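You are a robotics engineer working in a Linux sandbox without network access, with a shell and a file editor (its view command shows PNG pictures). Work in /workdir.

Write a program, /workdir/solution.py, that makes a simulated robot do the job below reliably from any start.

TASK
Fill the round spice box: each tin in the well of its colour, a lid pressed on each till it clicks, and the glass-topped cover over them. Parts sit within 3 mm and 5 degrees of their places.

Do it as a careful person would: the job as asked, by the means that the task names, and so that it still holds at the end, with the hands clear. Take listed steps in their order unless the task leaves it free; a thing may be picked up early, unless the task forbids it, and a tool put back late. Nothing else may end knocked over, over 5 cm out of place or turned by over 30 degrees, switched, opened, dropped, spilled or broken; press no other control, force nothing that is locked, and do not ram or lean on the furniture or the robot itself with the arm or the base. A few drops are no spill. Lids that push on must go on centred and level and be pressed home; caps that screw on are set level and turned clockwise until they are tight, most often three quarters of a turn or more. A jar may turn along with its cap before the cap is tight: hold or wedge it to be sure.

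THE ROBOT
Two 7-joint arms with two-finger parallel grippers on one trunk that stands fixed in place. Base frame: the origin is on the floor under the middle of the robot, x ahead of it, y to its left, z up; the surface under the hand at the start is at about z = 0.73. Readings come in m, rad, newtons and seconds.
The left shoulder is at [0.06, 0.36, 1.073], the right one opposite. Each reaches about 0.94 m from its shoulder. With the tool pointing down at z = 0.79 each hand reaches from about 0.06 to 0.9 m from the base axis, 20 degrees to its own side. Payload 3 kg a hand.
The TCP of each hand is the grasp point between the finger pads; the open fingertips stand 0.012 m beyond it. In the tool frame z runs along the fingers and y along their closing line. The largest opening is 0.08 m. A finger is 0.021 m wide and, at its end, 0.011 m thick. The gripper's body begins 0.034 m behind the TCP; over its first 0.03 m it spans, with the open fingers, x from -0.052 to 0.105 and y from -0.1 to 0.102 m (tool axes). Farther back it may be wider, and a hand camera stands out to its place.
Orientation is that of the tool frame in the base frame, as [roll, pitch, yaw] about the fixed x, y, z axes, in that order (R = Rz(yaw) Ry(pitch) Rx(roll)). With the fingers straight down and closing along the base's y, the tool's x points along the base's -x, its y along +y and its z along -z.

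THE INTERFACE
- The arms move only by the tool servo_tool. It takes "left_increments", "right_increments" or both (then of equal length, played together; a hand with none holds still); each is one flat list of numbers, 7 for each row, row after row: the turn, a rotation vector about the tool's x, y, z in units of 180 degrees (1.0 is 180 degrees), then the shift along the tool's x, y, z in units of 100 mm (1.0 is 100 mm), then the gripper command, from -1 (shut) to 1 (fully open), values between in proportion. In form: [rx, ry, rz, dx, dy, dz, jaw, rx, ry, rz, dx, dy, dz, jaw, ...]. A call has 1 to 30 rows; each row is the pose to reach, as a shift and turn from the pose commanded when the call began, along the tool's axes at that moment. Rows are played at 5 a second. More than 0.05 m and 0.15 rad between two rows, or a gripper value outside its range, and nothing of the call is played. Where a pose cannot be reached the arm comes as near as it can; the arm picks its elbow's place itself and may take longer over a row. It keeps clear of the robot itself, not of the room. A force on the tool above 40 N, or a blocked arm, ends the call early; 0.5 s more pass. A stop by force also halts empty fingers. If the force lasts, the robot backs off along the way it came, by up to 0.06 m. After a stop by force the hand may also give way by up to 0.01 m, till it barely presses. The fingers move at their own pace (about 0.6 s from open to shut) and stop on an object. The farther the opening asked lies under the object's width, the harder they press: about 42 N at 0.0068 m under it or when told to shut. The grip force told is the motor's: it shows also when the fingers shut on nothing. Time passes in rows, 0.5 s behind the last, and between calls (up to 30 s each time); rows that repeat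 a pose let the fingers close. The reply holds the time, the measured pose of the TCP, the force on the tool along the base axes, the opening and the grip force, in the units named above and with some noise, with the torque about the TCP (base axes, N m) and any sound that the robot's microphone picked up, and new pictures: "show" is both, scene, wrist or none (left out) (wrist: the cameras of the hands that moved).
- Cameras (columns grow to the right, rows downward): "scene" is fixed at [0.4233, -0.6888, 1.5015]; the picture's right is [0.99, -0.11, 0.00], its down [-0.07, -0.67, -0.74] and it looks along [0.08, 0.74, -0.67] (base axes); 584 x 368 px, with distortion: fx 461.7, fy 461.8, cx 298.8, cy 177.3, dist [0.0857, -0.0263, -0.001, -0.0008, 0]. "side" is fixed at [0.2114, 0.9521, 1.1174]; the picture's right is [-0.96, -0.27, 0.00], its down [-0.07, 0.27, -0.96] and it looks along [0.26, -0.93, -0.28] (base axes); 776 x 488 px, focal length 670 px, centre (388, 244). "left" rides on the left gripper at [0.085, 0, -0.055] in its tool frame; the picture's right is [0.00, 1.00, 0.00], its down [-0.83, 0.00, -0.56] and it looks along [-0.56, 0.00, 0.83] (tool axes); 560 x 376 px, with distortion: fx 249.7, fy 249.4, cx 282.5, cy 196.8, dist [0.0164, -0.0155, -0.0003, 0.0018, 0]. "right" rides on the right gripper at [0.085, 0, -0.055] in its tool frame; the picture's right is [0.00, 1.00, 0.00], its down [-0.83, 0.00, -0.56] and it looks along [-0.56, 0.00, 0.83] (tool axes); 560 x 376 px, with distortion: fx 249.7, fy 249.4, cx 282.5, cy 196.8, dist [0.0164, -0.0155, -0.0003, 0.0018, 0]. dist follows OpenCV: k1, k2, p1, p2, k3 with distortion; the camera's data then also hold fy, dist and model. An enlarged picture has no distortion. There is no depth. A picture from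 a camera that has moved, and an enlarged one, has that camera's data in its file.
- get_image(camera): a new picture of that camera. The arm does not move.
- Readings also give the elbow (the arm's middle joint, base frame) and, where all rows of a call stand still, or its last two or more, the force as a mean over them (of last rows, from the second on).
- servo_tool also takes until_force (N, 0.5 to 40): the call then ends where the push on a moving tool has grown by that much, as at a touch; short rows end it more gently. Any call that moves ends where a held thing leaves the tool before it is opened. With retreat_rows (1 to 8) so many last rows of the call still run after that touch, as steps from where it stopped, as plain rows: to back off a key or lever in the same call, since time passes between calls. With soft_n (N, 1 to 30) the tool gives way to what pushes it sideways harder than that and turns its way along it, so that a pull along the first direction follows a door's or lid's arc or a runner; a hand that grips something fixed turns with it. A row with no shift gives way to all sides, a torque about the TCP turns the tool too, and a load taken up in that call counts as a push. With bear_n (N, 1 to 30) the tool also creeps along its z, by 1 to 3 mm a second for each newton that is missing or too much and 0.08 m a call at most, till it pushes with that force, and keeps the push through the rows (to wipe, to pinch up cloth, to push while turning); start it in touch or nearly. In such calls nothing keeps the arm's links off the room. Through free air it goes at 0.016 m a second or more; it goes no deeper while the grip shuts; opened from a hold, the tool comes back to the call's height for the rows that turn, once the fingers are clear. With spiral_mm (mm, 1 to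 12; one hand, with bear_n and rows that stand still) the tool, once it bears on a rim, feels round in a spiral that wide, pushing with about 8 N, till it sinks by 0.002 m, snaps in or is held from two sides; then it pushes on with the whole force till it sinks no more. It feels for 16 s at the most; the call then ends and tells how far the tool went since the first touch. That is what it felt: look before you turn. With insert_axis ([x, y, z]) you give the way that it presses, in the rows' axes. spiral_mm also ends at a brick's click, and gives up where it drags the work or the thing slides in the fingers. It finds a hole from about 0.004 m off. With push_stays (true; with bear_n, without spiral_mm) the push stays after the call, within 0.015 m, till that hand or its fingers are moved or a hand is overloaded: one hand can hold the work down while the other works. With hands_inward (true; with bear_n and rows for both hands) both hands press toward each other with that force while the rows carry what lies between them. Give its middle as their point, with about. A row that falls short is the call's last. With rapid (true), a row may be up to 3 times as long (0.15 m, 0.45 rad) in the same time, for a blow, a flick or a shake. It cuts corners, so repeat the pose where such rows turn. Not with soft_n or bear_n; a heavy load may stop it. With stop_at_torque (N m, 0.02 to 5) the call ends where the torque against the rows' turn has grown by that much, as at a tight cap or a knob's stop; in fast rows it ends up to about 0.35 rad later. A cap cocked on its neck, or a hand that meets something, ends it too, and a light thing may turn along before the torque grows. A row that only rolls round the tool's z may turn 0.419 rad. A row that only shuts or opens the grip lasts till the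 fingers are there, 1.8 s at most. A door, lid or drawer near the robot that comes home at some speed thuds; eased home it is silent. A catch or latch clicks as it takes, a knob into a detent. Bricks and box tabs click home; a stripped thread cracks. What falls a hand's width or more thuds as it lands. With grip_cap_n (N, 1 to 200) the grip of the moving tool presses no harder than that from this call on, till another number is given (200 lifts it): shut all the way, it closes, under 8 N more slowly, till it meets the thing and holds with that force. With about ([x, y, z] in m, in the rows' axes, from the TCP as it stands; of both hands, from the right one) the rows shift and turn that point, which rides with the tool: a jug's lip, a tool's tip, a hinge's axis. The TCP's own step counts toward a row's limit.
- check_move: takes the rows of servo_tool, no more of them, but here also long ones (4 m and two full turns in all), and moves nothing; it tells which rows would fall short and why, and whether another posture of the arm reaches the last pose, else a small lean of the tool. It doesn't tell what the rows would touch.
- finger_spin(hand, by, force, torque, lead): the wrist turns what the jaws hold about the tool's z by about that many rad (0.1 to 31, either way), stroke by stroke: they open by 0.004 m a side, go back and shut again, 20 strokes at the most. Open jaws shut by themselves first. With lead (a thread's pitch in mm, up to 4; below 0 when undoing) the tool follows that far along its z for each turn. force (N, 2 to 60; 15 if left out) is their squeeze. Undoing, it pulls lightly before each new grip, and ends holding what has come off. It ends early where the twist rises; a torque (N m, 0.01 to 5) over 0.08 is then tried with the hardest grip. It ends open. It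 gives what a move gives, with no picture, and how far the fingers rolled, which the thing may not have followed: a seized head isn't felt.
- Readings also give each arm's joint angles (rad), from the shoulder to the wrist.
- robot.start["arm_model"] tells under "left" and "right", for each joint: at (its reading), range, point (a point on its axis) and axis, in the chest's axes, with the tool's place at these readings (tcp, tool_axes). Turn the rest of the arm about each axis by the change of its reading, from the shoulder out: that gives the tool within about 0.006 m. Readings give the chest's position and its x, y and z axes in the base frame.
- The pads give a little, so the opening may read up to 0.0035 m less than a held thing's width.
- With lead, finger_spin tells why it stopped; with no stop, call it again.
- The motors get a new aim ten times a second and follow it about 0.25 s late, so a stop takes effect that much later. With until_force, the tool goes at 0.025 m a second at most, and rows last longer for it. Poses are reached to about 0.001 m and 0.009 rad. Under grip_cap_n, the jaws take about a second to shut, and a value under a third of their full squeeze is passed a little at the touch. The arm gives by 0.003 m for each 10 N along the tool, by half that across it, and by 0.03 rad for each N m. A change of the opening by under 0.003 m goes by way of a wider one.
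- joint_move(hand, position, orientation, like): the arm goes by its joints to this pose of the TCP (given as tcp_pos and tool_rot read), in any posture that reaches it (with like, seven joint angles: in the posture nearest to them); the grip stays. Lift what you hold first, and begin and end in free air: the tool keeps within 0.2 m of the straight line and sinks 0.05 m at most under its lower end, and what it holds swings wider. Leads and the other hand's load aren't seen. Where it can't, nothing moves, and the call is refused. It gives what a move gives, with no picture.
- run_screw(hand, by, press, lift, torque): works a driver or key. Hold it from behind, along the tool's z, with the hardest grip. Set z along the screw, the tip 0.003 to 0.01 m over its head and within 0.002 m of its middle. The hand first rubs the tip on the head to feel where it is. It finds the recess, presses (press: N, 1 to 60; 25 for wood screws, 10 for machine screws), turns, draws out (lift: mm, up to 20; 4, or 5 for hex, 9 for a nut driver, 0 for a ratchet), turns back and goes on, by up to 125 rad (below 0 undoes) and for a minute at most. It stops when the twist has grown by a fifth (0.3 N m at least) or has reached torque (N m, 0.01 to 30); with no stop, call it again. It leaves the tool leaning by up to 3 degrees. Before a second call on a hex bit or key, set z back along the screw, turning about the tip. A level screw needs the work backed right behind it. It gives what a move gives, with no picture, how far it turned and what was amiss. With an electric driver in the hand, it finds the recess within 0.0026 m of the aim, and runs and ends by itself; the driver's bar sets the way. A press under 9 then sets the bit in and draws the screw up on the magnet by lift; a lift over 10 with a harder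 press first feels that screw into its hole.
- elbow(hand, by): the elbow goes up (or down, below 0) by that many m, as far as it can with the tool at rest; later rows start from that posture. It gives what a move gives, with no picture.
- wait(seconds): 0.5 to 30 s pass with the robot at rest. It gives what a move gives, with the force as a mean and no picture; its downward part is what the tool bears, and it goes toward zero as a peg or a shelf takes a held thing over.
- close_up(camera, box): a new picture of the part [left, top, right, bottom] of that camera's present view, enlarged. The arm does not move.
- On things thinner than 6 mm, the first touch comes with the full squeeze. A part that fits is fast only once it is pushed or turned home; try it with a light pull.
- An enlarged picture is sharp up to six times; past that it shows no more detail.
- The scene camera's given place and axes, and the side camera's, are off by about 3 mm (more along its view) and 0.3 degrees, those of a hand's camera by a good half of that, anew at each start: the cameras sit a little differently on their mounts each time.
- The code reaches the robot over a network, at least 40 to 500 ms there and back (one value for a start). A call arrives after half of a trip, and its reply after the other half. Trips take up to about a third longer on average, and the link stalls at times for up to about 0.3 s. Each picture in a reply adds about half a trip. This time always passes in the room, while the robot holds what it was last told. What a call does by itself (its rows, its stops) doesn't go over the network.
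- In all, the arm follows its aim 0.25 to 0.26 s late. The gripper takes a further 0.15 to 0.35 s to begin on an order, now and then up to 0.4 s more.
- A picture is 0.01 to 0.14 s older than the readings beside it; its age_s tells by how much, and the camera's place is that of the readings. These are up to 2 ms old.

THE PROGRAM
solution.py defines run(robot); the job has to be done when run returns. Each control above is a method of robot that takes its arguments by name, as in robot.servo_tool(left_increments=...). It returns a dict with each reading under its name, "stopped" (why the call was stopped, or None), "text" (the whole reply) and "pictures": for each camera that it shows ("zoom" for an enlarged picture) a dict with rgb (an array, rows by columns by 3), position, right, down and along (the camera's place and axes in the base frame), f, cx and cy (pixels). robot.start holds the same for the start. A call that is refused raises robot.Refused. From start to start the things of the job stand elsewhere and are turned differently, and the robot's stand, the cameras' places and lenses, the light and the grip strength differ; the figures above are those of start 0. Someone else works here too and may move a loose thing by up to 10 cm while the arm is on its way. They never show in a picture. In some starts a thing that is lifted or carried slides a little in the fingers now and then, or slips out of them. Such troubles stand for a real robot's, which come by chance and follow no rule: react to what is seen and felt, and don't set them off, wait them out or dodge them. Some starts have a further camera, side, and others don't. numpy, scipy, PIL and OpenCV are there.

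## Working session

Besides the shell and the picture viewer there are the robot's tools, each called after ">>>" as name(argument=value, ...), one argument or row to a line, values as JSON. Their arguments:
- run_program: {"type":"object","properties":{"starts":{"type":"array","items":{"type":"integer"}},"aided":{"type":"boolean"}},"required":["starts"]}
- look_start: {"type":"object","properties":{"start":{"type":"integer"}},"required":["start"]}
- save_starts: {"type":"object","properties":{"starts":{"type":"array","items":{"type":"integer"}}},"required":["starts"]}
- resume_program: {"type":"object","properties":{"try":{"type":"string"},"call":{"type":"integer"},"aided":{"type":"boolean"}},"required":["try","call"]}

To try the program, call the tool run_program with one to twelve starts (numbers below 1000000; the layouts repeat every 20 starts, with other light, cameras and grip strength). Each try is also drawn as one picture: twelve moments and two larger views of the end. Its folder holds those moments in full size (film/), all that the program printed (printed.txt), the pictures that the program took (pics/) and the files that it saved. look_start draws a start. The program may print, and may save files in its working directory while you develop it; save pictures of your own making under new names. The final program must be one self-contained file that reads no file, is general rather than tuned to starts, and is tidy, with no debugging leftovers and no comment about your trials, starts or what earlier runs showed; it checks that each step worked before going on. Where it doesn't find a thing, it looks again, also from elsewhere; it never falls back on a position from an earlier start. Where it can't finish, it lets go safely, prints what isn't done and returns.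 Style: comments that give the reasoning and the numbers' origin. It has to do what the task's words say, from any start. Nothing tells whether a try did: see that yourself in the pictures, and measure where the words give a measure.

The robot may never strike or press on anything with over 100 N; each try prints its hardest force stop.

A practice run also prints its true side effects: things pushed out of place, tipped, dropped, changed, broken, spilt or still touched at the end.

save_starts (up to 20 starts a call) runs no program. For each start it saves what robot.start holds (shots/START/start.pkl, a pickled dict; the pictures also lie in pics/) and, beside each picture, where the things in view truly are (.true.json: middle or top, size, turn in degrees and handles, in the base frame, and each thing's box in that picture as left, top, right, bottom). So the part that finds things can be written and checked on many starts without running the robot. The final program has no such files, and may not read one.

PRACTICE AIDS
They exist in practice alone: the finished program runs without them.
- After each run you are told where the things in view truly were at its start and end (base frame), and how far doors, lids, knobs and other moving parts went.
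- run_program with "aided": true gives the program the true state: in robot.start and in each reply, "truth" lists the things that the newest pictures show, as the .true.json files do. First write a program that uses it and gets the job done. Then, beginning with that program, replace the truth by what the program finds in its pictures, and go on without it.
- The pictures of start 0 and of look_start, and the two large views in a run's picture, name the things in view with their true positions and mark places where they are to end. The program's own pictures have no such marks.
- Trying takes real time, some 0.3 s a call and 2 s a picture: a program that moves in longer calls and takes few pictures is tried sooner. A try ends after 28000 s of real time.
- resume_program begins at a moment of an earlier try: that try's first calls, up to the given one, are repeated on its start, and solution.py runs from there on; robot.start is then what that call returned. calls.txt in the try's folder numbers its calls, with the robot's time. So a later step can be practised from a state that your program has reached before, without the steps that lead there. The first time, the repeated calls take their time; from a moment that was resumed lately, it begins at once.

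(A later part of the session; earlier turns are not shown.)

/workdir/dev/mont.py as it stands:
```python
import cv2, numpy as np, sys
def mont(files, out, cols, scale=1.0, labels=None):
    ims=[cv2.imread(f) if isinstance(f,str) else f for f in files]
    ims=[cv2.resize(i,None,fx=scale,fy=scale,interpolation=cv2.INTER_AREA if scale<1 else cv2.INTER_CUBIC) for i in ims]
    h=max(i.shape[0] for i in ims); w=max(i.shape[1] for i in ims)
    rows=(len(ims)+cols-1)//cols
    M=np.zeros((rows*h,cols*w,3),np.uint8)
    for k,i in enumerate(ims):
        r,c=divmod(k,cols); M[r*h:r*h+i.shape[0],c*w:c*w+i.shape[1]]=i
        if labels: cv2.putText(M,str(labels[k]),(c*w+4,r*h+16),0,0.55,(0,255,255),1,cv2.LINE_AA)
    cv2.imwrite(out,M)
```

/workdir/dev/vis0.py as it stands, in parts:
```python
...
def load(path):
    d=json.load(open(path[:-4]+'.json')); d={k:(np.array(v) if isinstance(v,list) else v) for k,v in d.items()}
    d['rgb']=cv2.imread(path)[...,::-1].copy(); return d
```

>>> run_program(
  starts=[21,22,23,24,25,26,27,28,29,30,31,32],
  aided=true,
)

```text
start 21: the program ran to its end; ended at 41 s after 27 calls; force stops 0; side effects: none; picture: runs/007_start21/film.png
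truly, at the start (base frame, m): round spice block middle [0.465, -0.014, 0.745], turned -94.0 degrees; green cardamom tin middle [0.456, 0.15, 0.752], turned -125.0 degrees; red cloves tin middle [0.61, 0.242, 0.752], turned 26.0 degrees; yellow ginger tin middle [0.364, 0.264, 0.752], turned -171.0 degrees; blue cinnamon tin middle [0.532, 0.153, 0.752], turned -75.0 degrees; white pepper tin middle [0.358, 0.186, 0.752], turned -53.0 degrees; purple fennel tin middle [0.453, 0.241, 0.752], turned -66.0 degrees; black nutmeg tin middle [0.532, 0.261, 0.752], turned 52.0 degrees; glass-topped cover middle [0.433, -0.287, 0.768], turned -113.0 degrees; window lid middle [0.616, 0.145, 0.736], turned -98.0 degrees; window lid middle [0.645, 0.07, 0.736], turned 168.0 degrees; window lid middle [0.652, -0.011, 0.736], turned 77.0 degrees; window lid middle [0.636, -0.101, 0.736], turned 79.0 degrees; window lid middle [0.626, -0.181, 0.736], turned 95.0 degrees; window lid middle [0.621, -0.257, 0.736], turned 99.0 degrees; window lid middle [0.642, -0.337, 0.736], turned 40.0 degrees
truly, at the end (base frame, m): round spice block middle [0.465, -0.014, 0.745], turned -94.0 degrees; green cardamom tin middle [0.456, 0.15, 0.752], turned -125.0 degrees; red cloves tin middle [0.61, 0.242, 0.752], turned 26.0 degrees; yellow ginger tin middle [0.364, 0.264, 0.752], turned -171.0 degrees; blue cinnamon tin middle [0.532, 0.153, 0.752], turned -75.0 degrees; white pepper tin middle [0.358, 0.186, 0.752], turned -53.0 degrees; purple fennel tin middle [0.453, 0.241, 0.752], turned -66.0 degrees; black nutmeg tin middle [0.532, 0.261, 0.752], turned 52.0 degrees; glass-topped cover middle [0.433, -0.287, 0.768], turned -113.0 degrees; window lid middle [0.616, 0.145, 0.736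], turned -98.0 degrees; window lid middle [0.645, 0.07, 0.736], turned 168.0 degrees; window lid middle [0.652, -0.011, 0.736], turned 77.0 degrees; window lid middle [0.636, -0.101, 0.736], turned 79.0 degrees; window lid middle [0.626, -0.181, 0.736], turned 95.0 degrees; window lid middle [0.621, -0.257, 0.736], turned 99.0 degrees; window lid middle [0.642, -0.337, 0.736], turned 40.0 degrees

start 22: the program ran to its end; ended at 48 s after 27 calls; force stops 0; side effects: none; picture: runs/007_start22/film.png
truly, at the start (base frame, m): round spice block middle [0.451, 0.079, 0.745], turned -93.0 degrees; green cardamom tin middle [0.458, 0.245, 0.752], turned -120.0 degrees; red cloves tin middle [0.73, 0.364, 0.752], turned 63.0 degrees; yellow ginger tin middle [0.361, 0.35, 0.752], turned -131.0 degrees; blue cinnamon tin middle [0.544, 0.24, 0.752], turned -74.0 degrees; white pepper tin middle [0.377, 0.256, 0.752], turned -88.0 degrees; purple fennel tin middle [0.459, 0.331, 0.752], turned 169.0 degrees; black nutmeg tin middle [0.572, 0.313, 0.752], turned 102.0 degrees; glass-topped cover middle [0.469, -0.157, 0.768], turned -89.0 degrees; window lid middle [0.626, 0.239, 0.736], turned 75.0 degrees; window lid middle [0.618, 0.16, 0.736], turned 104.0 degrees; window lid middle [0.621, 0.078, 0.736], turned 89.0 degrees; window lid middle [0.63, 0.007, 0.736], turned 90.0 degrees; window lid middle [0.626, -0.082, 0.736], turned 92.0 degrees; window lid middle [0.628, -0.204, 0.736], turned 97.0 degrees; window lid middle [0.733, -0.229, 0.736], turned 136.0 degrees
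truly, at the end (base frame, m): round spice block middle [0.451, 0.079, 0.745], turned -93.0 degrees; green cardamom tin middle [0.458, 0.245, 0.752], turned -120.0 degrees; red cloves tin middle [0.73, 0.364, 0.752], turned 63.0 degrees; yellow ginger tin middle [0.361, 0.35, 0.752], turned -131.0 degrees; blue cinnamon tin middle [0.544, 0.24, 0.752], turned -74.0 degrees; white pepper tin middle [0.377, 0.256, 0.752], turned -88.0 degrees; purple fennel tin middle [0.459, 0.331, 0.752], turned 169.0 degrees; black nutmeg tin middle [0.572, 0.313, 0.752], turned 102.0 degrees; glass-topped cover middle [0.469, -0.157, 0.768], turned -89.0 degrees; window lid middle [0.626, 0.239, 0.736], turned 75.0 degrees; window lid middle [0.618, 0.16, 0.736], turned 104.0 degrees; window lid middle [0.621, 0.078, 0.736], turned 89.0 degrees; window lid middle [0.63, 0.007, 0.736], turned 90.0 degrees; window lid middle [0.626, -0.082, 0.736], turned 92.0 degrees; window lid middle [0.628, -0.204, 0.736], turned 97.0 degrees; window lid middle [0.733, -0.229, 0.736], turned 136.0 degrees

start 23: the program ran to its end; ended at 45 s after 27 calls; force stops 0; side effects: none; picture: runs/007_start23/film.png
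truly, at the start (base frame, m): round spice block middle [0.388, 0.035, 0.745], turned -84.0 degrees; green cardamom tin middle [0.407, 0.236, 0.752], turned -116.0 degrees; red cloves tin middle [0.644, 0.275, 0.752], turned -10.0 degrees; yellow ginger tin middle [0.319, 0.289, 0.752], turned -113.0 degrees; blue cinnamon tin middle [0.493, 0.197, 0.752], turned -87.0 degrees; white pepper tin middle [0.309, 0.199, 0.752], turned -65.0 degrees; purple fennel tin middle [0.403, 0.308, 0.752], turned -89.0 degrees; black nutmeg tin middle [0.518, 0.275, 0.752], turned -65.0 degrees; glass-topped cover middle [0.402, -0.223, 0.768], turned -86.0 degrees; window lid middle [0.585, 0.193, 0.736], turned 102.0 degrees; window lid middle [0.556, 0.111, 0.736], turned 88.0 degrees; window lid middle [0.587, 0.041, 0.736], turned 94.0 degrees; window lid middle [0.555, -0.034, 0.736], turned 100.0 degrees; window lid middle [0.581, -0.299, 0.736], turned -116.0 degrees; window lid middle [0.576, -0.143, 0.736], turned 95.0 degrees; window lid middle [0.685, -0.284, 0.736], turned 49.0 degrees
truly, at the end (base frame, m): round spice block middle [0.388, 0.035, 0.745], turned -84.0 degrees; green cardamom tin middle [0.407, 0.236, 0.752], turned -116.0 degrees; red cloves tin middle [0.644, 0.275, 0.752], turned -10.0 degrees; yellow ginger tin middle [0.319, 0.289, 0.752], turned -113.0 degrees; blue cinnamon tin middle [0.493, 0.197, 0.752], turned -87.0 degrees; white pepper tin middle [0.309, 0.199, 0.752], turned -65.0 degrees; purple fennel tin middle [0.403, 0.308, 0.752], turned -89.0 degrees; black nutmeg tin middle [0.518, 0.275, 0.752], turned -65.0 degrees; glass-topped cover middle [0.402, -0.223, 0.768], turned -86.0 degrees; window lid middle [0.585, 0.193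, 0.736], turned 102.0 degrees; window lid middle [0.556, 0.111, 0.736], turned 88.0 degrees; window lid middle [0.587, 0.041, 0.736], turned 94.0 degrees; window lid middle [0.555, -0.034, 0.736], turned 100.0 degrees; window lid middle [0.581, -0.299, 0.736], turned -116.0 degrees; window lid middle [0.576, -0.143, 0.736], turned 95.0 degrees; window lid middle [0.685, -0.284, 0.736], turned 49.0 degrees

start 24: the program ran to its end; ended at 43 s after 27 calls; force stops 0; side effects: none; picture: runs/007_start24/film.png
truly, at the start (base frame, m): round spice block middle [0.405, -0.029, 0.745], turned -92.0 degrees; green cardamom tin middle [0.513, 0.132, 0.752], turned -9.0 degrees; red cloves tin middle [0.569, 0.228, 0.752], turned -108.0 degrees; yellow ginger tin middle [0.277, 0.222, 0.752], turned -153.0 degrees; blue cinnamon tin middle [0.652, 0.252, 0.752], turned -140.0 degrees; white pepper tin middle [0.373, 0.143, 0.752], turned 51.0 degrees; purple fennel tin middle [0.37, 0.231, 0.752], turned -74.0 degrees; black nutmeg tin middle [0.448, 0.233, 0.752], turned -71.0 degrees; glass-topped cover middle [0.392, -0.271, 0.768], turned -89.0 degrees; window lid middle [0.601, 0.139, 0.736], turned 88.0 degrees; window lid middle [0.565, 0.06, 0.736], turned 76.0 degrees; window lid middle [0.575, -0.021, 0.736], turned 96.0 degrees; window lid middle [0.573, -0.104, 0.736], turned 83.0 degrees; window lid middle [0.59, -0.18, 0.736], turned 83.0 degrees; window lid middle [0.578, -0.261, 0.736], turned 71.0 degrees; window lid middle [0.581, -0.37, 0.736], turned 151.0 degrees
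truly, at the end (base frame, m): round spice block middle [0.405, -0.029, 0.745], turned -92.0 degrees; green cardamom tin middle [0.513, 0.132, 0.752], turned -9.0 degrees; red cloves tin middle [0.569, 0.228, 0.752], turned -108.0 degrees; yellow ginger tin middle [0.277, 0.222, 0.752], turned -153.0 degrees; blue cinnamon tin middle [0.652, 0.252, 0.752], turned -140.0 degrees; white pepper tin middle [0.373, 0.143, 0.752], turned 51.0 degrees; purple fennel tin middle [0.37, 0.231, 0.752], turned -74.0 degrees; black nutmeg tin middle [0.448, 0.233, 0.752], turned -71.0 degrees; glass-topped cover middle [0.392, -0.271, 0.768], turned -89.0 degrees; window lid middle [0.601, 0.139, 0.736], turned 88.0 degrees; window lid middle [0.565, 0.06, 0.736], turned 76.0 degrees; window lid middle [0.575, -0.021, 0.736], turned 96.0 degrees; window lid middle [0.573, -0.104, 0.736], turned 83.0 degrees; window lid middle [0.59, -0.18, 0.736], turned 83.0 degrees; window lid middle [0.578, -0.261, 0.736], turned 71.0 degrees; window lid middle [0.581, -0.37, 0.736], turned 151.0 degrees

start 25: the program ran to its end; ended at 55 s after 27 calls; force stops 0; side effects: none; picture: runs/007_start25/film.png
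truly, at the start (base frame, m): round spice block middle [0.502, 0.04, 0.745], turned -87.0 degrees; green cardamom tin middle [0.502, 0.197, 0.752], turned -109.0 degrees; red cloves tin middle [0.811, 0.252, 0.752], turned 10.0 degrees; yellow ginger tin middle [0.424, 0.309, 0.752], turned 114.0 degrees; blue cinnamon tin middle [0.602, 0.199, 0.752], turned -88.0 degrees; white pepper tin middle [0.422, 0.231, 0.752], turned 146.0 degrees; purple fennel tin middle [0.514, 0.284, 0.752], turned -96.0 degrees; black nutmeg tin middle [0.662, 0.295, 0.752], turned -62.0 degrees; glass-topped cover middle [0.479, -0.216, 0.768], turned 172.0 degrees; window lid middle [0.682, 0.192, 0.736], turned 96.0 degrees; window lid middle [0.661, 0.109, 0.736], turned 82.0 degrees; window lid middle [0.658, 0.034, 0.736], turned 95.0 degrees; window lid middle [0.673, -0.062, 0.736], turned 91.0 degrees; window lid middle [0.662, -0.146, 0.736], turned -125.0 degrees; window lid middle [0.824, -0.261, 0.736], turned 172.0 degrees; window lid middle [0.664, -0.293, 0.736], turned 120.0 degrees
truly, at the end (base frame, m): round spice block middle [0.502, 0.04, 0.745], turned -87.0 degrees; green cardamom tin middle [0.502, 0.197, 0.752], turned -109.0 degrees; red cloves tin middle [0.811, 0.252, 0.752], turned 10.0 degrees; yellow ginger tin middle [0.424, 0.309, 0.752], turned 114.0 degrees; blue cinnamon tin middle [0.602, 0.199, 0.752], turned -88.0 degrees; white pepper tin middle [0.422, 0.231, 0.752], turned 146.0 degrees; purple fennel tin middle [0.514, 0.284, 0.752], turned -96.0 degrees; black nutmeg tin middle [0.662, 0.295, 0.752], turned -62.0 degrees; glass-topped cover middle [0.479, -0.216, 0.768], turned 172.0 degrees; window lid middle [0.682, 0.192, 0.736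], turned 96.0 degrees; window lid middle [0.661, 0.109, 0.736], turned 82.0 degrees; window lid middle [0.658, 0.034, 0.736], turned 95.0 degrees; window lid middle [0.673, -0.062, 0.736], turned 91.0 degrees; window lid middle [0.662, -0.146, 0.736], turned -125.0 degrees; window lid middle [0.824, -0.261, 0.736], turned 172.0 degrees; window lid middle [0.664, -0.293, 0.736], turned 120.0 degrees

start 26: the program ran to its end; ended at 45 s after 27 calls; force stops 0; side effects: none; picture: runs/007_start26/film.png
truly, at the start (base frame, m): round spice block middle [0.4, -0.026, 0.745], turned -92.0 degrees; green cardamom tin middle [0.64, 0.239, 0.752], turned -169.0 degrees; red cloves tin middle [0.568, 0.236, 0.752], turned -111.0 degrees; yellow ginger tin middle [0.308, 0.217, 0.752], turned -94.0 degrees; blue cinnamon tin middle [0.496, 0.134, 0.752], turned 32.0 degrees; white pepper tin middle [0.338, 0.132, 0.752], turned 111.0 degrees; purple fennel tin middle [0.393, 0.238, 0.752], turned -69.0 degrees; black nutmeg tin middle [0.479, 0.228, 0.752], turned -47.0 degrees; glass-topped cover middle [0.371, -0.267, 0.768], turned -95.0 degrees; window lid middle [0.58, 0.139, 0.736], turned 84.0 degrees; window lid middle [0.58, 0.069, 0.736], turned 90.0 degrees; window lid middle [0.591, 0.002, 0.736], turned 2.0 degrees; window lid middle [0.571, -0.072, 0.736], turned 3.0 degrees; window lid middle [0.586, -0.177, 0.736], turned -115.0 degrees; window lid middle [0.592, -0.281, 0.736], turned 88.0 degrees; window lid middle [0.556, -0.359, 0.736], turned -179.0 degrees
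truly, at the end (base frame, m): round spice block middle [0.4, -0.026, 0.745], turned -92.0 degrees; green cardamom tin middle [0.64, 0.239, 0.752], turned -169.0 degrees; red cloves tin middle [0.568, 0.236, 0.752], turned -111.0 degrees; yellow ginger tin middle [0.308, 0.217, 0.752], turned -94.0 degrees; blue cinnamon tin middle [0.496, 0.134, 0.752], turned 32.0 degrees; white pepper tin middle [0.338, 0.132, 0.752], turned 111.0 degrees; purple fennel tin middle [0.393, 0.238, 0.752], turned -69.0 degrees; black nutmeg tin middle [0.479, 0.228, 0.752], turned -47.0 degrees; glass-topped cover middle [0.371, -0.267, 0.768], turned -95.0 degrees; window lid middle [0.58, 0.139, 0.736], turned 84.0 degrees; window lid middle [0.58, 0.069, 0.736], turned 90.0 degrees; window lid middle [0.591, 0.002, 0.736], turned 2.0 degrees; window lid middle [0.571, -0.072, 0.736], turned 3.0 degrees; window lid middle [0.586, -0.177, 0.736], turned -115.0 degrees; window lid middle [0.592, -0.281, 0.736], turned 88.0 degrees; window lid middle [0.556, -0.359, 0.736], turned -179.0 degrees

start 27: the program ran to its end; ended at 43 s after 27 calls; force stops 0; side effects: none; picture: runs/007_start27/film.png
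truly, at the start (base frame, m): round spice block middle [0.41, -0.02, 0.745], turned -90.0 degrees; green cardamom tin middle [0.56, 0.233, 0.752], turned -151.0 degrees; red cloves tin middle [0.661, 0.213, 0.752], turned 126.0 degrees; yellow ginger tin middle [0.309, 0.21, 0.752], turned 66.0 degrees; blue cinnamon tin middle [0.42, 0.164, 0.752], turned -70.0 degrees; white pepper tin middle [0.323, 0.129, 0.752], turned -24.0 degrees; purple fennel tin middle [0.391, 0.249, 0.752], turned 29.0 degrees; black nutmeg tin middle [0.469, 0.249, 0.752], turned -22.0 degrees; glass-topped cover middle [0.388, -0.271, 0.768], turned -91.0 degrees; window lid middle [0.516, 0.142, 0.736], turned -178.0 degrees; window lid middle [0.575, 0.023, 0.736], turned 169.0 degrees; window lid middle [0.58, -0.163, 0.736], turned 88.0 degrees; window lid middle [0.584, -0.073, 0.736], turned 139.0 degrees; window lid middle [0.658, -0.315, 0.736], turned 104.0 degrees; window lid middle [0.57, -0.241, 0.736], turned 82.0 degrees; window lid middle [0.574, -0.319, 0.736], turned 82.0 degrees
truly, at the end (base frame, m): round spice block middle [0.41, -0.02, 0.745], turned -90.0 degrees; green cardamom tin middle [0.56, 0.233, 0.752], turned -151.0 degrees; red cloves tin middle [0.661, 0.213, 0.752], turned 126.0 degrees; yellow ginger tin middle [0.309, 0.21, 0.752], turned 66.0 degrees; blue cinnamon tin middle [0.42, 0.164, 0.752], turned -70.0 degrees; white pepper tin middle [0.323, 0.129, 0.752], turned -24.0 degrees; purple fennel tin middle [0.391, 0.249, 0.752], turned 29.0 degrees; black nutmeg tin middle [0.469, 0.249, 0.752], turned -22.0 degrees; glass-topped cover middle [0.388, -0.271, 0.768], turned -91.0 degrees; window lid middle [0.516, 0.142, 0.736], turned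 -178.0 degrees; window lid middle [0.575, 0.023, 0.736], turned 169.0 degrees; window lid middle [0.58, -0.163, 0.736], turned 88.0 degrees; window lid middle [0.584, -0.073, 0.736], turned 139.0 degrees; window lid middle [0.658, -0.315, 0.736], turned 104.0 degrees; window lid middle [0.57, -0.241, 0.736], turned 82.0 degrees; window lid middle [0.574, -0.319, 0.736], turned 82.0 degrees

start 28: the program ran to its end; ended at 45 s after 27 calls; force stops 0; side effects: none; picture: runs/007_start28/film.png
truly, at the start (base frame, m): round spice block middle [0.56, -0.054, 0.745], turned -89.0 degrees; green cardamom tin middle [0.684, 0.206, 0.752], turned 177.0 degrees; red cloves tin middle [0.76, 0.201, 0.752], turned 51.0 degrees; yellow ginger tin middle [0.453, 0.206, 0.752], turned -154.0 degrees; blue cinnamon tin middle [0.637, 0.1, 0.752], turned -90.0 degrees; white pepper tin middle [0.417, 0.105, 0.752], turned -9.0 degrees; purple fennel tin middle [0.608, 0.215, 0.752], turned 168.0 degrees; black nutmeg tin middle [0.534, 0.112, 0.752], turned -147.0 degrees; glass-topped cover middle [0.554, -0.29, 0.768], turned -93.0 degrees; window lid middle [0.724, 0.123, 0.736], turned -89.0 degrees; window lid middle [0.742, 0.031, 0.736], turned 96.0 degrees; window lid middle [0.73, -0.056, 0.736], turned 84.0 degrees; window lid middle [0.71, -0.132, 0.736], turned 86.0 degrees; window lid middle [0.733, -0.23, 0.736], turned 118.0 degrees; window lid middle [0.719, -0.374, 0.736], turned -120.0 degrees; window lid middle [0.847, -0.357, 0.736], turned 164.0 degrees
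truly, at the end (base frame, m): round spice block middle [0.56, -0.054, 0.745], turned -89.0 degrees; green cardamom tin middle [0.684, 0.206, 0.752], turned 177.0 degrees; red cloves tin middle [0.76, 0.201, 0.752], turned 51.0 degrees; yellow ginger tin middle [0.453, 0.206, 0.752], turned -154.0 degrees; blue cinnamon tin middle [0.637, 0.1, 0.752], turned -90.0 degrees; white pepper tin middle [0.417, 0.105, 0.752], turned -9.0 degrees; purple fennel tin middle [0.608, 0.215, 0.752], turned 168.0 degrees; black nutmeg tin middle [0.534, 0.112, 0.752], turned -147.0 degrees; glass-topped cover middle [0.554, -0.29, 0.768], turned -93.0 degrees; window lid middle [0.724, 0.123, 0.736], turned -89.0 degrees; window lid middle [0.742, 0.031, 0.736], turned 96.0 degrees; window lid middle [0.73, -0.056, 0.736], turned 84.0 degrees; window lid middle [0.71, -0.132, 0.736], turned 86.0 degrees; window lid middle [0.733, -0.23, 0.736], turned 118.0 degrees; window lid middle [0.719, -0.374, 0.736], turned -120.0 degrees; window lid middle [0.847, -0.357, 0.736], turned 164.0 degrees

start 29: the program ran to its end; ended at 46 s after 27 calls; force stops 0; side effects: none; picture: runs/007_start29/film.png
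truly, at the start (base frame, m): round spice block middle [0.51, 0.08, 0.745], turned -90.0 degrees; green cardamom tin middle [0.442, 0.254, 0.752], turned -95.0 degrees; red cloves tin middle [0.663, 0.329, 0.752], turned -107.0 degrees; yellow ginger tin middle [0.415, 0.319, 0.752], turned -91.0 degrees; blue cinnamon tin middle [0.613, 0.257, 0.752], turned -3.0 degrees; white pepper tin middle [0.682, 0.248, 0.752], turned -85.0 degrees; purple fennel tin middle [0.5, 0.322, 0.752], turned -103.0 degrees; black nutmeg tin middle [0.587, 0.328, 0.752], turned -63.0 degrees; glass-topped cover middle [0.524, -0.175, 0.768], turned -86.0 degrees; window lid middle [0.793, 0.325, 0.736], turned -18.0 degrees; window lid middle [0.667, 0.173, 0.736], turned 87.0 degrees; window lid middle [0.684, 0.103, 0.736], turned 88.0 degrees; window lid middle [0.673, 0.018, 0.736], turned 82.0 degrees; window lid middle [0.688, -0.066, 0.736], turned 87.0 degrees; window lid middle [0.696, -0.14, 0.736], turned 97.0 degrees; window lid middle [0.706, -0.251, 0.736], turned -160.0 degrees
truly, at the end (base frame, m): round spice block middle [0.51, 0.08, 0.745], turned -90.0 degrees; green cardamom tin middle [0.442, 0.254, 0.752], turned -95.0 degrees; red cloves tin middle [0.663, 0.329, 0.752], turned -107.0 degrees; yellow ginger tin middle [0.415, 0.319, 0.752], turned -91.0 degrees; blue cinnamon tin middle [0.613, 0.257, 0.752], turned -3.0 degrees; white pepper tin middle [0.682, 0.248, 0.752], turned -85.0 degrees; purple fennel tin middle [0.5, 0.322, 0.752], turned -103.0 degrees; black nutmeg tin middle [0.587, 0.328, 0.752], turned -63.0 degrees; glass-topped cover middle [0.524, -0.175, 0.768], turned -86.0 degrees; window lid middle [0.793, 0.325, 0.736],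 turned -18.0 degrees; window lid middle [0.667, 0.173, 0.736], turned 87.0 degrees; window lid middle [0.684, 0.103, 0.736], turned 88.0 degrees; window lid middle [0.673, 0.018, 0.736], turned 82.0 degrees; window lid middle [0.688, -0.066, 0.736], turned 87.0 degrees; window lid middle [0.696, -0.14, 0.736], turned 97.0 degrees; window lid middle [0.706, -0.251, 0.736], turned -160.0 degrees

start 30: the program ran to its end; ended at 43 s after 27 calls; force stops 0; side effects: none; picture: runs/007_start30/film.png
truly, at the start (base frame, m): round spice block middle [0.42, -0.026, 0.745], turned -90.0 degrees; green cardamom tin middle [0.388, 0.139, 0.752], turned -116.0 degrees; red cloves tin middle [0.575, 0.217, 0.752], turned -91.0 degrees; yellow ginger tin middle [0.322, 0.247, 0.752], turned -92.0 degrees; blue cinnamon tin middle [0.503, 0.134, 0.752], turned 57.0 degrees; white pepper tin middle [0.308, 0.157, 0.752], turned 122.0 degrees; purple fennel tin middle [0.408, 0.214, 0.752], turned 10.0 degrees; black nutmeg tin middle [0.501, 0.225, 0.752], turned -76.0 degrees; glass-topped cover middle [0.414, -0.28, 0.768], turned -90.0 degrees; window lid middle [0.685, 0.219, 0.736], turned -147.0 degrees; window lid middle [0.582, 0.081, 0.736], turned 87.0 degrees; window lid middle [0.581, 0.007, 0.736], turned 82.0 degrees; window lid middle [0.69, -0.345, 0.736], turned 124.0 degrees; window lid middle [0.578, -0.21, 0.736], turned 105.0 degrees; window lid middle [0.574, -0.313, 0.736], turned -133.0 degrees; window lid middle [0.578, -0.081, 0.736], turned 16.0 degrees
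truly, at the end (base frame, m): round spice block middle [0.42, -0.026, 0.745], turned -90.0 degrees; green cardamom tin middle [0.388, 0.139, 0.752], turned -116.0 degrees; red cloves tin middle [0.575, 0.217, 0.752], turned -91.0 degrees; yellow ginger tin middle [0.322, 0.247, 0.752], turned -92.0 degrees; blue cinnamon tin middle [0.503, 0.134, 0.752], turned 57.0 degrees; white pepper tin middle [0.308, 0.157, 0.752], turned 122.0 degrees; purple fennel tin middle [0.408, 0.214, 0.752], turned 10.0 degrees; black nutmeg tin middle [0.501, 0.225, 0.752], turned -76.0 degrees; glass-topped cover middle [0.414, -0.28, 0.768], turned -90.0 degrees; window lid middle [0.685, 0.219, 0.736], turned -147.0 degrees; window lid middle [0.582, 0.081, 0.736], turned 87.0 degrees; window lid middle [0.581, 0.007, 0.736], turned 82.0 degrees; window lid middle [0.69, -0.345, 0.736], turned 124.0 degrees; window lid middle [0.578, -0.21, 0.736], turned 105.0 degrees; window lid middle [0.574, -0.313, 0.736], turned -133.0 degrees; window lid middle [0.578, -0.081, 0.736], turned 16.0 degrees

start 31: the program ran to its end; ended at 38 s after 27 calls; force stops 0; side effects: none; picture: runs/007_start31/film.png
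truly, at the start (base frame, m): round spice block middle [0.447, 0.092, 0.745], turned -98.0 degrees; green cardamom tin middle [0.464, 0.286, 0.752], turned -158.0 degrees; red cloves tin middle [0.619, 0.328, 0.752], turned -108.0 degrees; yellow ginger tin middle [0.357, 0.359, 0.752], turned -92.0 degrees; blue cinnamon tin middle [0.56, 0.252, 0.752], turned -94.0 degrees; white pepper tin middle [0.386, 0.265, 0.752], turned 119.0 degrees; purple fennel tin middle [0.649, 0.252, 0.752], turned -21.0 degrees; black nutmeg tin middle [0.543, 0.334, 0.752], turned 155.0 degrees; glass-topped cover middle [0.473, -0.158, 0.768], turned -93.0 degrees; window lid middle [0.73, 0.342, 0.736], turned 95.0 degrees; window lid middle [0.612, 0.178, 0.736], turned 87.0 degrees; window lid middle [0.633, 0.098, 0.736], turned -123.0 degrees; window lid middle [0.626, 0.015, 0.736], turned 98.0 degrees; window lid middle [0.635, -0.076, 0.736], turned 109.0 degrees; window lid middle [0.642, -0.151, 0.736], turned 92.0 degrees; window lid middle [0.726, -0.254, 0.736], turned 96.0 degrees
truly, at the end (base frame, m): round spice block middle [0.447, 0.092, 0.745], turned -98.0 degrees; green cardamom tin middle [0.464, 0.286, 0.752], turned -158.0 degrees; red cloves tin middle [0.619, 0.328, 0.752], turned -108.0 degrees; yellow ginger tin middle [0.357, 0.359, 0.752], turned -92.0 degrees; blue cinnamon tin middle [0.56, 0.252, 0.752], turned -94.0 degrees; white pepper tin middle [0.386, 0.265, 0.752], turned 119.0 degrees; purple fennel tin middle [0.649, 0.252, 0.752], turned -21.0 degrees; black nutmeg tin middle [0.543, 0.334, 0.752], turned 155.0 degrees; glass-topped cover middle [0.473, -0.158, 0.768], turned -93.0 degrees; window lid middle [0.73, 0.342, 0.736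], turned 95.0 degrees; window lid middle [0.612, 0.178, 0.736], turned 87.0 degrees; window lid middle [0.633, 0.098, 0.736], turned -123.0 degrees; window lid middle [0.626, 0.015, 0.736], turned 98.0 degrees; window lid middle [0.635, -0.076, 0.736], turned 109.0 degrees; window lid middle [0.642, -0.151, 0.736], turned 92.0 degrees; window lid middle [0.726, -0.254, 0.736], turned 96.0 degrees

start 32: the program ran to its end; ended at 41 s after 27 calls; force stops 0; side effects: none; picture: runs/007_start32/film.png
truly, at the start (base frame, m): round spice block middle [0.574, 0.063, 0.745], turned -87.0 degrees; green cardamom tin middle [0.554, 0.228, 0.752], turned 143.0 degrees; red cloves tin middle [0.877, 0.283, 0.752], turned -159.0 degrees; yellow ginger tin middle [0.437, 0.354, 0.752], turned -68.0 degrees; blue cinnamon tin middle [0.638, 0.248, 0.752], turned -161.0 degrees; white pepper tin middle [0.482, 0.23, 0.752], turned -86.0 degrees; purple fennel tin middle [0.546, 0.337, 0.752], turned 138.0 degrees; black nutmeg tin middle [0.713, 0.372, 0.752], turned 138.0 degrees; glass-topped cover middle [0.563, -0.173, 0.768], turned 0.0 degrees; window lid middle [0.779, 0.284, 0.736], turned 29.0 degrees; window lid middle [0.737, 0.16, 0.736], turned 79.0 degrees; window lid middle [0.73, 0.088, 0.736], turned 90.0 degrees; window lid middle [0.739, -0.032, 0.736], turned 102.0 degrees; window lid middle [0.729, -0.133, 0.736], turned 137.0 degrees; window lid middle [0.847, -0.263, 0.736], turned 113.0 degrees; window lid middle [0.724, -0.229, 0.736], turned 77.0 degrees
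truly, at the end (base frame, m): round spice block middle [0.574, 0.063, 0.745], turned -87.0 degrees; green cardamom tin middle [0.554, 0.228, 0.752], turned 143.0 degrees; red cloves tin middle [0.877, 0.283, 0.752], turned -159.0 degrees; yellow ginger tin middle [0.437, 0.354, 0.752], turned -68.0 degrees; blue cinnamon tin middle [0.638, 0.248, 0.752], turned -161.0 degrees; white pepper tin middle [0.482, 0.23, 0.752], turned -86.0 degrees; purple fennel tin middle [0.546, 0.337, 0.752], turned 138.0 degrees; black nutmeg tin middle [0.713, 0.372, 0.752], turned 138.0 degrees; glass-topped cover middle [0.563, -0.173, 0.768], turned 0.0 degrees; window lid middle [0.779, 0.284, 0.736], turned 29.0 degrees; window lid middle [0.737, 0.16, 0.736], turned 79.0 degrees; window lid middle [0.73, 0.088, 0.736], turned 90.0 degrees; window lid middle [0.739, -0.032, 0.736], turned 102.0 degrees; window lid middle [0.729, -0.133, 0.736], turned 137.0 degrees; window lid middle [0.847, -0.263, 0.736], turned 113.0 degrees; window lid middle [0.724, -0.229, 0.736], turned 77.0 degrees
```

>>> run_program(
  starts=[33,34,35,36,37,38,39,40],
  aided=true,
)

```text
start 33: the program ran to its end; ended at 40 s after 27 calls; force stops 0; side effects: none; picture: runs/008_start33/film.png
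truly, at the start (base frame, m): round spice block middle [0.435, 0.023, 0.745], turned -88.0 degrees; green cardamom tin middle [0.422, 0.181, 0.752], turned -133.0 degrees; red cloves tin middle [0.617, 0.272, 0.752], turned -111.0 degrees; yellow ginger tin middle [0.374, 0.282, 0.752], turned -54.0 degrees; blue cinnamon tin middle [0.536, 0.274, 0.752], turned 94.0 degrees; white pepper tin middle [0.343, 0.189, 0.752], turned -89.0 degrees; purple fennel tin middle [0.502, 0.184, 0.752], turned -75.0 degrees; black nutmeg tin middle [0.728, 0.28, 0.752], turned 26.0 degrees; glass-topped cover middle [0.422, -0.235, 0.768], turned 108.0 degrees; window lid middle [0.63, 0.2, 0.736], turned 90.0 degrees; window lid middle [0.617, 0.127, 0.736], turned 109.0 degrees; window lid middle [0.634, 0.005, 0.736], turned 115.0 degrees; window lid middle [0.611, -0.122, 0.736], turned 3.0 degrees; window lid middle [0.743, -0.296, 0.736], turned -108.0 degrees; window lid middle [0.608, -0.213, 0.736], turned 92.0 degrees; window lid middle [0.633, -0.296, 0.736], turned 17.0 degrees
truly, at the end (base frame, m): round spice block middle [0.435, 0.023, 0.745], turned -88.0 degrees; green cardamom tin middle [0.422, 0.181, 0.752], turned -133.0 degrees; red cloves tin middle [0.617, 0.272, 0.752], turned -111.0 degrees; yellow ginger tin middle [0.374, 0.282, 0.752], turned -54.0 degrees; blue cinnamon tin middle [0.536, 0.274, 0.752], turned 94.0 degrees; white pepper tin middle [0.343, 0.189, 0.752], turned -89.0 degrees; purple fennel tin middle [0.502, 0.184, 0.752], turned -75.0 degrees; black nutmeg tin middle [0.728, 0.28, 0.752], turned 26.0 degrees; glass-topped cover middle [0.422, -0.235, 0.768], turned 108.0 degrees; window lid middle [0.63, 0.2, 0.736],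 turned 90.0 degrees; window lid middle [0.617, 0.127, 0.736], turned 109.0 degrees; window lid middle [0.634, 0.005, 0.736], turned 115.0 degrees; window lid middle [0.611, -0.122, 0.736], turned 3.0 degrees; window lid middle [0.743, -0.296, 0.736], turned -108.0 degrees; window lid middle [0.608, -0.213, 0.736], turned 92.0 degrees; window lid middle [0.633, -0.296, 0.736], turned 17.0 degrees

start 34: the program ran to its end; ended at 40 s after 27 calls; force stops 0; side effects: none; picture: runs/008_start34/film.png
truly, at the start (base frame, m): round spice block middle [0.503, 0.083, 0.745], turned -85.0 degrees; green cardamom tin middle [0.506, 0.264, 0.752], turned -134.0 degrees; red cloves tin middle [0.682, 0.329, 0.752], turned -101.0 degrees; yellow ginger tin middle [0.416, 0.328, 0.752], turned 37.0 degrees; blue cinnamon tin middle [0.58, 0.244, 0.752], turned -83.0 degrees; white pepper tin middle [0.409, 0.247, 0.752], turned -69.0 degrees; purple fennel tin middle [0.752, 0.324, 0.752], turned 178.0 degrees; black nutmeg tin middle [0.596, 0.34, 0.752], turned 125.0 degrees; glass-topped cover middle [0.515, -0.167, 0.768], turned 89.0 degrees; window lid middle [0.678, 0.258, 0.736], turned 97.0 degrees; window lid middle [0.673, 0.167, 0.736], turned 109.0 degrees; window lid middle [0.671, 0.083, 0.736], turned 48.0 degrees; window lid middle [0.672, 0.006, 0.736], turned 86.0 degrees; window lid middle [0.671, -0.064, 0.736], turned 94.0 degrees; window lid middle [0.67, -0.182, 0.736], turned -71.0 degrees; window lid middle [0.787, -0.242, 0.736], turned -37.0 degrees
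truly, at the end (base frame, m): round spice block middle [0.503, 0.083, 0.745], turned -85.0 degrees; green cardamom tin middle [0.506, 0.264, 0.752], turned -134.0 degrees; red cloves tin middle [0.682, 0.329, 0.752], turned -101.0 degrees; yellow ginger tin middle [0.416, 0.328, 0.752], turned 37.0 degrees; blue cinnamon tin middle [0.58, 0.244, 0.752], turned -83.0 degrees; white pepper tin middle [0.409, 0.247, 0.752], turned -69.0 degrees; purple fennel tin middle [0.752, 0.324, 0.752], turned 178.0 degrees; black nutmeg tin middle [0.596, 0.34, 0.752], turned 125.0 degrees; glass-topped cover middle [0.515, -0.167, 0.768], turned 89.0 degrees; window lid middle [0.678, 0.258, 0.736], turned 97.0 degrees; window lid middle [0.673, 0.167, 0.736], turned 109.0 degrees; window lid middle [0.671, 0.083, 0.736], turned 48.0 degrees; window lid middle [0.672, 0.006, 0.736], turned 86.0 degrees; window lid middle [0.671, -0.064, 0.736], turned 94.0 degrees; window lid middle [0.67, -0.182, 0.736], turned -71.0 degrees; window lid middle [0.787, -0.242, 0.736], turned -37.0 degrees

start 35: the program ran to its end; ended at 39 s after 27 calls; force stops 0; side effects: none; picture: runs/008_start35/film.png
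truly, at the start (base frame, m): round spice block middle [0.467, 0.071, 0.745], turned -89.0 degrees; green cardamom tin middle [0.46, 0.24, 0.752], turned 80.0 degrees; red cloves tin middle [0.619, 0.345, 0.752], turned -82.0 degrees; yellow ginger tin middle [0.38, 0.355, 0.752], turned -131.0 degrees; blue cinnamon tin middle [0.54, 0.256, 0.752], turned -172.0 degrees; white pepper tin middle [0.369, 0.236, 0.752], turned -86.0 degrees; purple fennel tin middle [0.782, 0.311, 0.752], turned 102.0 degrees; black nutmeg tin middle [0.518, 0.341, 0.752], turned -60.0 degrees; glass-topped cover middle [0.454, -0.171, 0.768], turned -89.0 degrees; window lid middle [0.622, 0.272, 0.736], turned 73.0 degrees; window lid middle [0.625, 0.178, 0.736], turned 73.0 degrees; window lid middle [0.626, 0.08, 0.736], turned 102.0 degrees; window lid middle [0.622, 0.002, 0.736], turned 98.0 degrees; window lid middle [0.628, -0.072, 0.736], turned 81.0 degrees; window lid middle [0.625, -0.178, 0.736], turned -36.0 degrees; window lid middle [0.762, -0.258, 0.736], turned 25.0 degrees
truly, at the end (base frame, m): round spice block middle [0.467, 0.071, 0.745], turned -89.0 degrees; green cardamom tin middle [0.46, 0.24, 0.752], turned 80.0 degrees; red cloves tin middle [0.619, 0.345, 0.752], turned -82.0 degrees; yellow ginger tin middle [0.38, 0.355, 0.752], turned -131.0 degrees; blue cinnamon tin middle [0.54, 0.256, 0.752], turned -172.0 degrees; white pepper tin middle [0.369, 0.236, 0.752], turned -86.0 degrees; purple fennel tin middle [0.782, 0.311, 0.752], turned 102.0 degrees; black nutmeg tin middle [0.518, 0.341, 0.752], turned -60.0 degrees; glass-topped cover middle [0.454, -0.171, 0.768], turned -89.0 degrees; window lid middle [0.622, 0.272, 0.736], turned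 73.0 degrees; window lid middle [0.625, 0.178, 0.736], turned 73.0 degrees; window lid middle [0.626, 0.08, 0.736], turned 102.0 degrees; window lid middle [0.622, 0.002, 0.736], turned 98.0 degrees; window lid middle [0.628, -0.072, 0.736], turned 81.0 degrees; window lid middle [0.625, -0.178, 0.736], turned -36.0 degrees; window lid middle [0.762, -0.258, 0.736], turned 25.0 degrees

start 36: the program ran to its end; ended at 43 s after 27 calls; force stops 0; side effects: none; picture: runs/008_start36/film.png
truly, at the start (base frame, m): round spice block middle [0.41, -0.02, 0.745], turned -90.0 degrees; green cardamom tin middle [0.412, 0.177, 0.752], turned -85.0 degrees; red cloves tin middle [0.396, 0.247, 0.752], turned -77.0 degrees; yellow ginger tin middle [0.321, 0.241, 0.752], turned 31.0 degrees; blue cinnamon tin middle [0.504, 0.143, 0.752], turned 159.0 degrees; white pepper tin middle [0.337, 0.145, 0.752], turned -99.0 degrees; purple fennel tin middle [0.65, 0.233, 0.752], turned -69.0 degrees; black nutmeg tin middle [0.532, 0.237, 0.752], turned -70.0 degrees; glass-topped cover middle [0.421, -0.249, 0.768], turned -90.0 degrees; window lid middle [0.581, 0.152, 0.736], turned 79.0 degrees; window lid middle [0.572, 0.065, 0.736], turned 89.0 degrees; window lid middle [0.582, -0.008, 0.736], turned 82.0 degrees; window lid middle [0.586, -0.101, 0.736], turned 87.0 degrees; window lid middle [0.59, -0.171, 0.736], turned 82.0 degrees; window lid middle [0.599, -0.269, 0.736], turned 81.0 degrees; window lid middle [0.705, -0.323, 0.736], turned 46.0 degrees
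truly, at the end (base frame, m): round spice block middle [0.41, -0.02, 0.745], turned -90.0 degrees; green cardamom tin middle [0.412, 0.177, 0.752], turned -85.0 degrees; red cloves tin middle [0.396, 0.247, 0.752], turned -77.0 degrees; yellow ginger tin middle [0.321, 0.241, 0.752], turned 31.0 degrees; blue cinnamon tin middle [0.504, 0.143, 0.752], turned 159.0 degrees; white pepper tin middle [0.337, 0.145, 0.752], turned -99.0 degrees; purple fennel tin middle [0.65, 0.233, 0.752], turned -69.0 degrees; black nutmeg tin middle [0.532, 0.237, 0.752], turned -70.0 degrees; glass-topped cover middle [0.421, -0.249, 0.768], turned -90.0 degrees; window lid middle [0.581, 0.152, 0.736], turned 79.0 degrees; window lid middle [0.572, 0.065, 0.736], turned 89.0 degrees; window lid middle [0.582, -0.008, 0.736], turned 82.0 degrees; window lid middle [0.586, -0.101, 0.736], turned 87.0 degrees; window lid middle [0.59, -0.171, 0.736], turned 82.0 degrees; window lid middle [0.599, -0.269, 0.736], turned 81.0 degrees; window lid middle [0.705, -0.323, 0.736], turned 46.0 degrees

start 37: the program ran to its end; ended at 44 s after 27 calls; force stops 0; side effects: none; picture: runs/008_start37/film.png
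truly, at the start (base frame, m): round spice block middle [0.38, 0.028, 0.745], turned -89.0 degrees; green cardamom tin middle [0.415, 0.204, 0.752], turned -124.0 degrees; red cloves tin middle [0.668, 0.268, 0.752], turned -103.0 degrees; yellow ginger tin middle [0.324, 0.267, 0.752], turned -84.0 degrees; blue cinnamon tin middle [0.49, 0.189, 0.752], turned -93.0 degrees; white pepper tin middle [0.328, 0.194, 0.752], turned -76.0 degrees; purple fennel tin middle [0.405, 0.285, 0.752], turned 65.0 degrees; black nutmeg tin middle [0.498, 0.295, 0.752], turned 180.0 degrees; glass-topped cover middle [0.377, -0.236, 0.768], turned -115.0 degrees; window lid middle [0.589, 0.269, 0.736], turned -78.0 degrees; window lid middle [0.572, 0.161, 0.736], turned 17.0 degrees; window lid middle [0.565, 0.053, 0.736], turned 69.0 degrees; window lid middle [0.586, -0.061, 0.736], turned 82.0 degrees; window lid middle [0.58, -0.295, 0.736], turned -170.0 degrees; window lid middle [0.59, -0.215, 0.736], turned 94.0 degrees; window lid middle [0.683, -0.305, 0.736], turned -15.0 degrees
truly, at the end (base frame, m): round spice block middle [0.38, 0.028, 0.745], turned -89.0 degrees; green cardamom tin middle [0.415, 0.204, 0.752], turned -124.0 degrees; red cloves tin middle [0.668, 0.268, 0.752], turned -103.0 degrees; yellow ginger tin middle [0.324, 0.267, 0.752], turned -84.0 degrees; blue cinnamon tin middle [0.49, 0.189, 0.752], turned -93.0 degrees; white pepper tin middle [0.328, 0.194, 0.752], turned -76.0 degrees; purple fennel tin middle [0.405, 0.285, 0.752], turned 65.0 degrees; black nutmeg tin middle [0.498, 0.295, 0.752], turned 180.0 degrees; glass-topped cover middle [0.377, -0.236, 0.768], turned -115.0 degrees; window lid middle [0.589, 0.269, 0.736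], turned -78.0 degrees; window lid middle [0.572, 0.161, 0.736], turned 17.0 degrees; window lid middle [0.565, 0.053, 0.736], turned 69.0 degrees; window lid middle [0.586, -0.061, 0.736], turned 82.0 degrees; window lid middle [0.58, -0.295, 0.736], turned -170.0 degrees; window lid middle [0.59, -0.215, 0.736], turned 94.0 degrees; window lid middle [0.683, -0.305, 0.736], turned -15.0 degrees

start 38: the program ran to its end; ended at 50 s after 27 calls; force stops 0; side effects: none; picture: runs/008_start38/film.png
truly, at the start (base frame, m): round spice block middle [0.492, 0.087, 0.745], turned -91.0 degrees; green cardamom tin middle [0.498, 0.257, 0.752], turned -128.0 degrees; red cloves tin middle [0.612, 0.341, 0.752], turned -12.0 degrees; yellow ginger tin middle [0.41, 0.34, 0.752], turned -9.0 degrees; blue cinnamon tin middle [0.586, 0.235, 0.752], turned -96.0 degrees; white pepper tin middle [0.418, 0.239, 0.752], turned -98.0 degrees; purple fennel tin middle [0.533, 0.352, 0.752], turned 38.0 degrees; black nutmeg tin middle [0.724, 0.332, 0.752], turned -85.0 degrees; glass-topped cover middle [0.511, -0.171, 0.768], turned 9.0 degrees; window lid middle [0.689, 0.258, 0.736], turned 90.0 degrees; window lid middle [0.669, 0.174, 0.736], turned 106.0 degrees; window lid middle [0.68, 0.093, 0.736], turned 84.0 degrees; window lid middle [0.646, 0.013, 0.736], turned 106.0 degrees; window lid middle [0.68, -0.07, 0.736], turned 85.0 degrees; window lid middle [0.696, -0.146, 0.736], turned 88.0 degrees; window lid middle [0.737, -0.227, 0.736], turned -74.0 degrees
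truly, at the end (base frame, m): round spice block middle [0.492, 0.087, 0.745], turned -91.0 degrees; green cardamom tin middle [0.498, 0.257, 0.752], turned -128.0 degrees; red cloves tin middle [0.612, 0.341, 0.752], turned -12.0 degrees; yellow ginger tin middle [0.41, 0.34, 0.752], turned -9.0 degrees; blue cinnamon tin middle [0.586, 0.235, 0.752], turned -96.0 degrees; white pepper tin middle [0.418, 0.239, 0.752], turned -98.0 degrees; purple fennel tin middle [0.533, 0.352, 0.752], turned 38.0 degrees; black nutmeg tin middle [0.724, 0.332, 0.752], turned -85.0 degrees; glass-topped cover middle [0.511, -0.171, 0.768], turned 9.0 degrees; window lid middle [0.689, 0.258, 0.736], turned 90.0 degrees; window lid middle [0.669, 0.174, 0.736], turned 106.0 degrees; window lid middle [0.68, 0.093, 0.736], turned 84.0 degrees; window lid middle [0.646, 0.013, 0.736], turned 106.0 degrees; window lid middle [0.68, -0.07, 0.736], turned 85.0 degrees; window lid middle [0.696, -0.146, 0.736], turned 88.0 degrees; window lid middle [0.737, -0.227, 0.736], turned -74.0 degrees

start 39: the program ran to its end; ended at 40 s after 27 calls; force stops 0; side effects: none; picture: runs/008_start39/film.png
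truly, at the start (base frame, m): round spice block middle [0.441, -0.076, 0.745], turned -90.0 degrees; green cardamom tin middle [0.446, 0.088, 0.752], turned -122.0 degrees; red cloves tin middle [0.593, 0.182, 0.752], turned -154.0 degrees; yellow ginger tin middle [0.382, 0.189, 0.752], turned -77.0 degrees; blue cinnamon tin middle [0.544, 0.087, 0.752], turned -78.0 degrees; white pepper tin middle [0.365, 0.095, 0.752], turned 135.0 degrees; purple fennel tin middle [0.489, 0.188, 0.752], turned -176.0 degrees; black nutmeg tin middle [0.738, 0.144, 0.752], turned -29.0 degrees; glass-topped cover middle [0.444, -0.319, 0.768], turned -97.0 degrees; window lid middle [0.622, 0.089, 0.736], turned 97.0 degrees; window lid middle [0.618, 0.01, 0.736], turned 88.0 degrees; window lid middle [0.596, -0.093, 0.736], turned 105.0 degrees; window lid middle [0.624, -0.165, 0.736], turned 0.0 degrees; window lid middle [0.631, -0.271, 0.736], turned -65.0 degrees; window lid middle [0.732, -0.391, 0.736], turned 41.0 degrees; window lid middle [0.626, -0.419, 0.736], turned 62.0 degrees
truly, at the end (base frame, m): round spice block middle [0.441, -0.076, 0.745], turned -90.0 degrees; green cardamom tin middle [0.446, 0.088, 0.752], turned -122.0 degrees; red cloves tin middle [0.593, 0.182, 0.752], turned -154.0 degrees; yellow ginger tin middle [0.382, 0.189, 0.752], turned -77.0 degrees; blue cinnamon tin middle [0.544, 0.087, 0.752], turned -78.0 degrees; white pepper tin middle [0.365, 0.095, 0.752], turned 135.0 degrees; purple fennel tin middle [0.489, 0.188, 0.752], turned -176.0 degrees; black nutmeg tin middle [0.738, 0.144, 0.752], turned -29.0 degrees; glass-topped cover middle [0.444, -0.319, 0.768], turned -97.0 degrees; window lid middle [0.622, 0.089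, 0.736], turned 97.0 degrees; window lid middle [0.618, 0.01, 0.736], turned 88.0 degrees; window lid middle [0.596, -0.093, 0.736], turned 105.0 degrees; window lid middle [0.624, -0.165, 0.736], turned 0.0 degrees; window lid middle [0.631, -0.271, 0.736], turned -65.0 degrees; window lid middle [0.732, -0.391, 0.736], turned 41.0 degrees; window lid middle [0.626, -0.419, 0.736], turned 62.0 degrees

start 40: the program ran to its end; ended at 42 s after 27 calls; force stops 0; side effects: none; picture: runs/008_start40/film.png
truly, at the start (base frame, m): round spice block middle [0.453, 0.077, 0.745], turned -86.0 degrees; green cardamom tin middle [0.443, 0.251, 0.752], turned -119.0 degrees; red cloves tin middle [0.712, 0.35, 0.752], turned -90.0 degrees; yellow ginger tin middle [0.378, 0.341, 0.752], turned -121.0 degrees; blue cinnamon tin middle [0.539, 0.274, 0.752], turned -157.0 degrees; white pepper tin middle [0.353, 0.245, 0.752], turned 54.0 degrees; purple fennel tin middle [0.455, 0.328, 0.752], turned -72.0 degrees; black nutmeg tin middle [0.539, 0.359, 0.752], turned 20.0 degrees; glass-topped cover middle [0.429, -0.168, 0.768], turned -94.0 degrees; window lid middle [0.635, 0.271, 0.736], turned 105.0 degrees; window lid middle [0.623, 0.18, 0.736], turned 126.0 degrees; window lid middle [0.635, 0.365, 0.736], turned -9.0 degrees; window lid middle [0.641, 0.016, 0.736], turned 103.0 degrees; window lid middle [0.613, -0.062, 0.736], turned 96.0 degrees; window lid middle [0.752, -0.253, 0.736], turned -86.0 degrees; window lid middle [0.669, -0.213, 0.736], turned 12.0 degrees
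truly, at the end (base frame, m): round spice block middle [0.453, 0.077, 0.745], turned -86.0 degrees; green cardamom tin middle [0.443, 0.251, 0.752], turned -119.0 degrees; red cloves tin middle [0.712, 0.35, 0.752], turned -90.0 degrees; yellow ginger tin middle [0.378, 0.341, 0.752], turned -121.0 degrees; blue cinnamon tin middle [0.539, 0.274, 0.752], turned -157.0 degrees; white pepper tin middle [0.353, 0.245, 0.752], turned 54.0 degrees; purple fennel tin middle [0.455, 0.328, 0.752], turned -72.0 degrees; black nutmeg tin middle [0.539, 0.359, 0.752], turned 20.0 degrees; glass-topped cover middle [0.429, -0.168, 0.768], turned -94.0 degrees; window lid middle [0.635, 0.271, 0.736], turned 105.0 degrees; window lid middle [0.623, 0.18, 0.736], turned 126.0 degrees; window lid middle [0.635, 0.365, 0.736], turned -9.0 degrees; window lid middle [0.641, 0.016, 0.736], turned 103.0 degrees; window lid middle [0.613, -0.062, 0.736], turned 96.0 degrees; window lid middle [0.752, -0.253, 0.736], turned -86.0 degrees; window lid middle [0.669, -0.213, 0.736], turned 12.0 degrees
```

```bash
cd /workdir
python3 -c "
import sys,pickle,glob; sys.path.insert(0,'dev')
from vis0 import *
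from mont import *
ims=[]
for s in (22,24,28,32,39,35):
    log,T=pickle.load(open(glob.glob(f'runs/00[78]_start{s}/log.pkl')[0],'rb'))
    ims+=[l[4]['rgb'][...,::-1] for l in log if l[0]=='s2']+[l[4]['rgb'][...,::-1] for l in log if l[0]=='s3'][:1]
mont(ims,'dev/m0.png',3,0.8)
"
```

```text
(no output)
```

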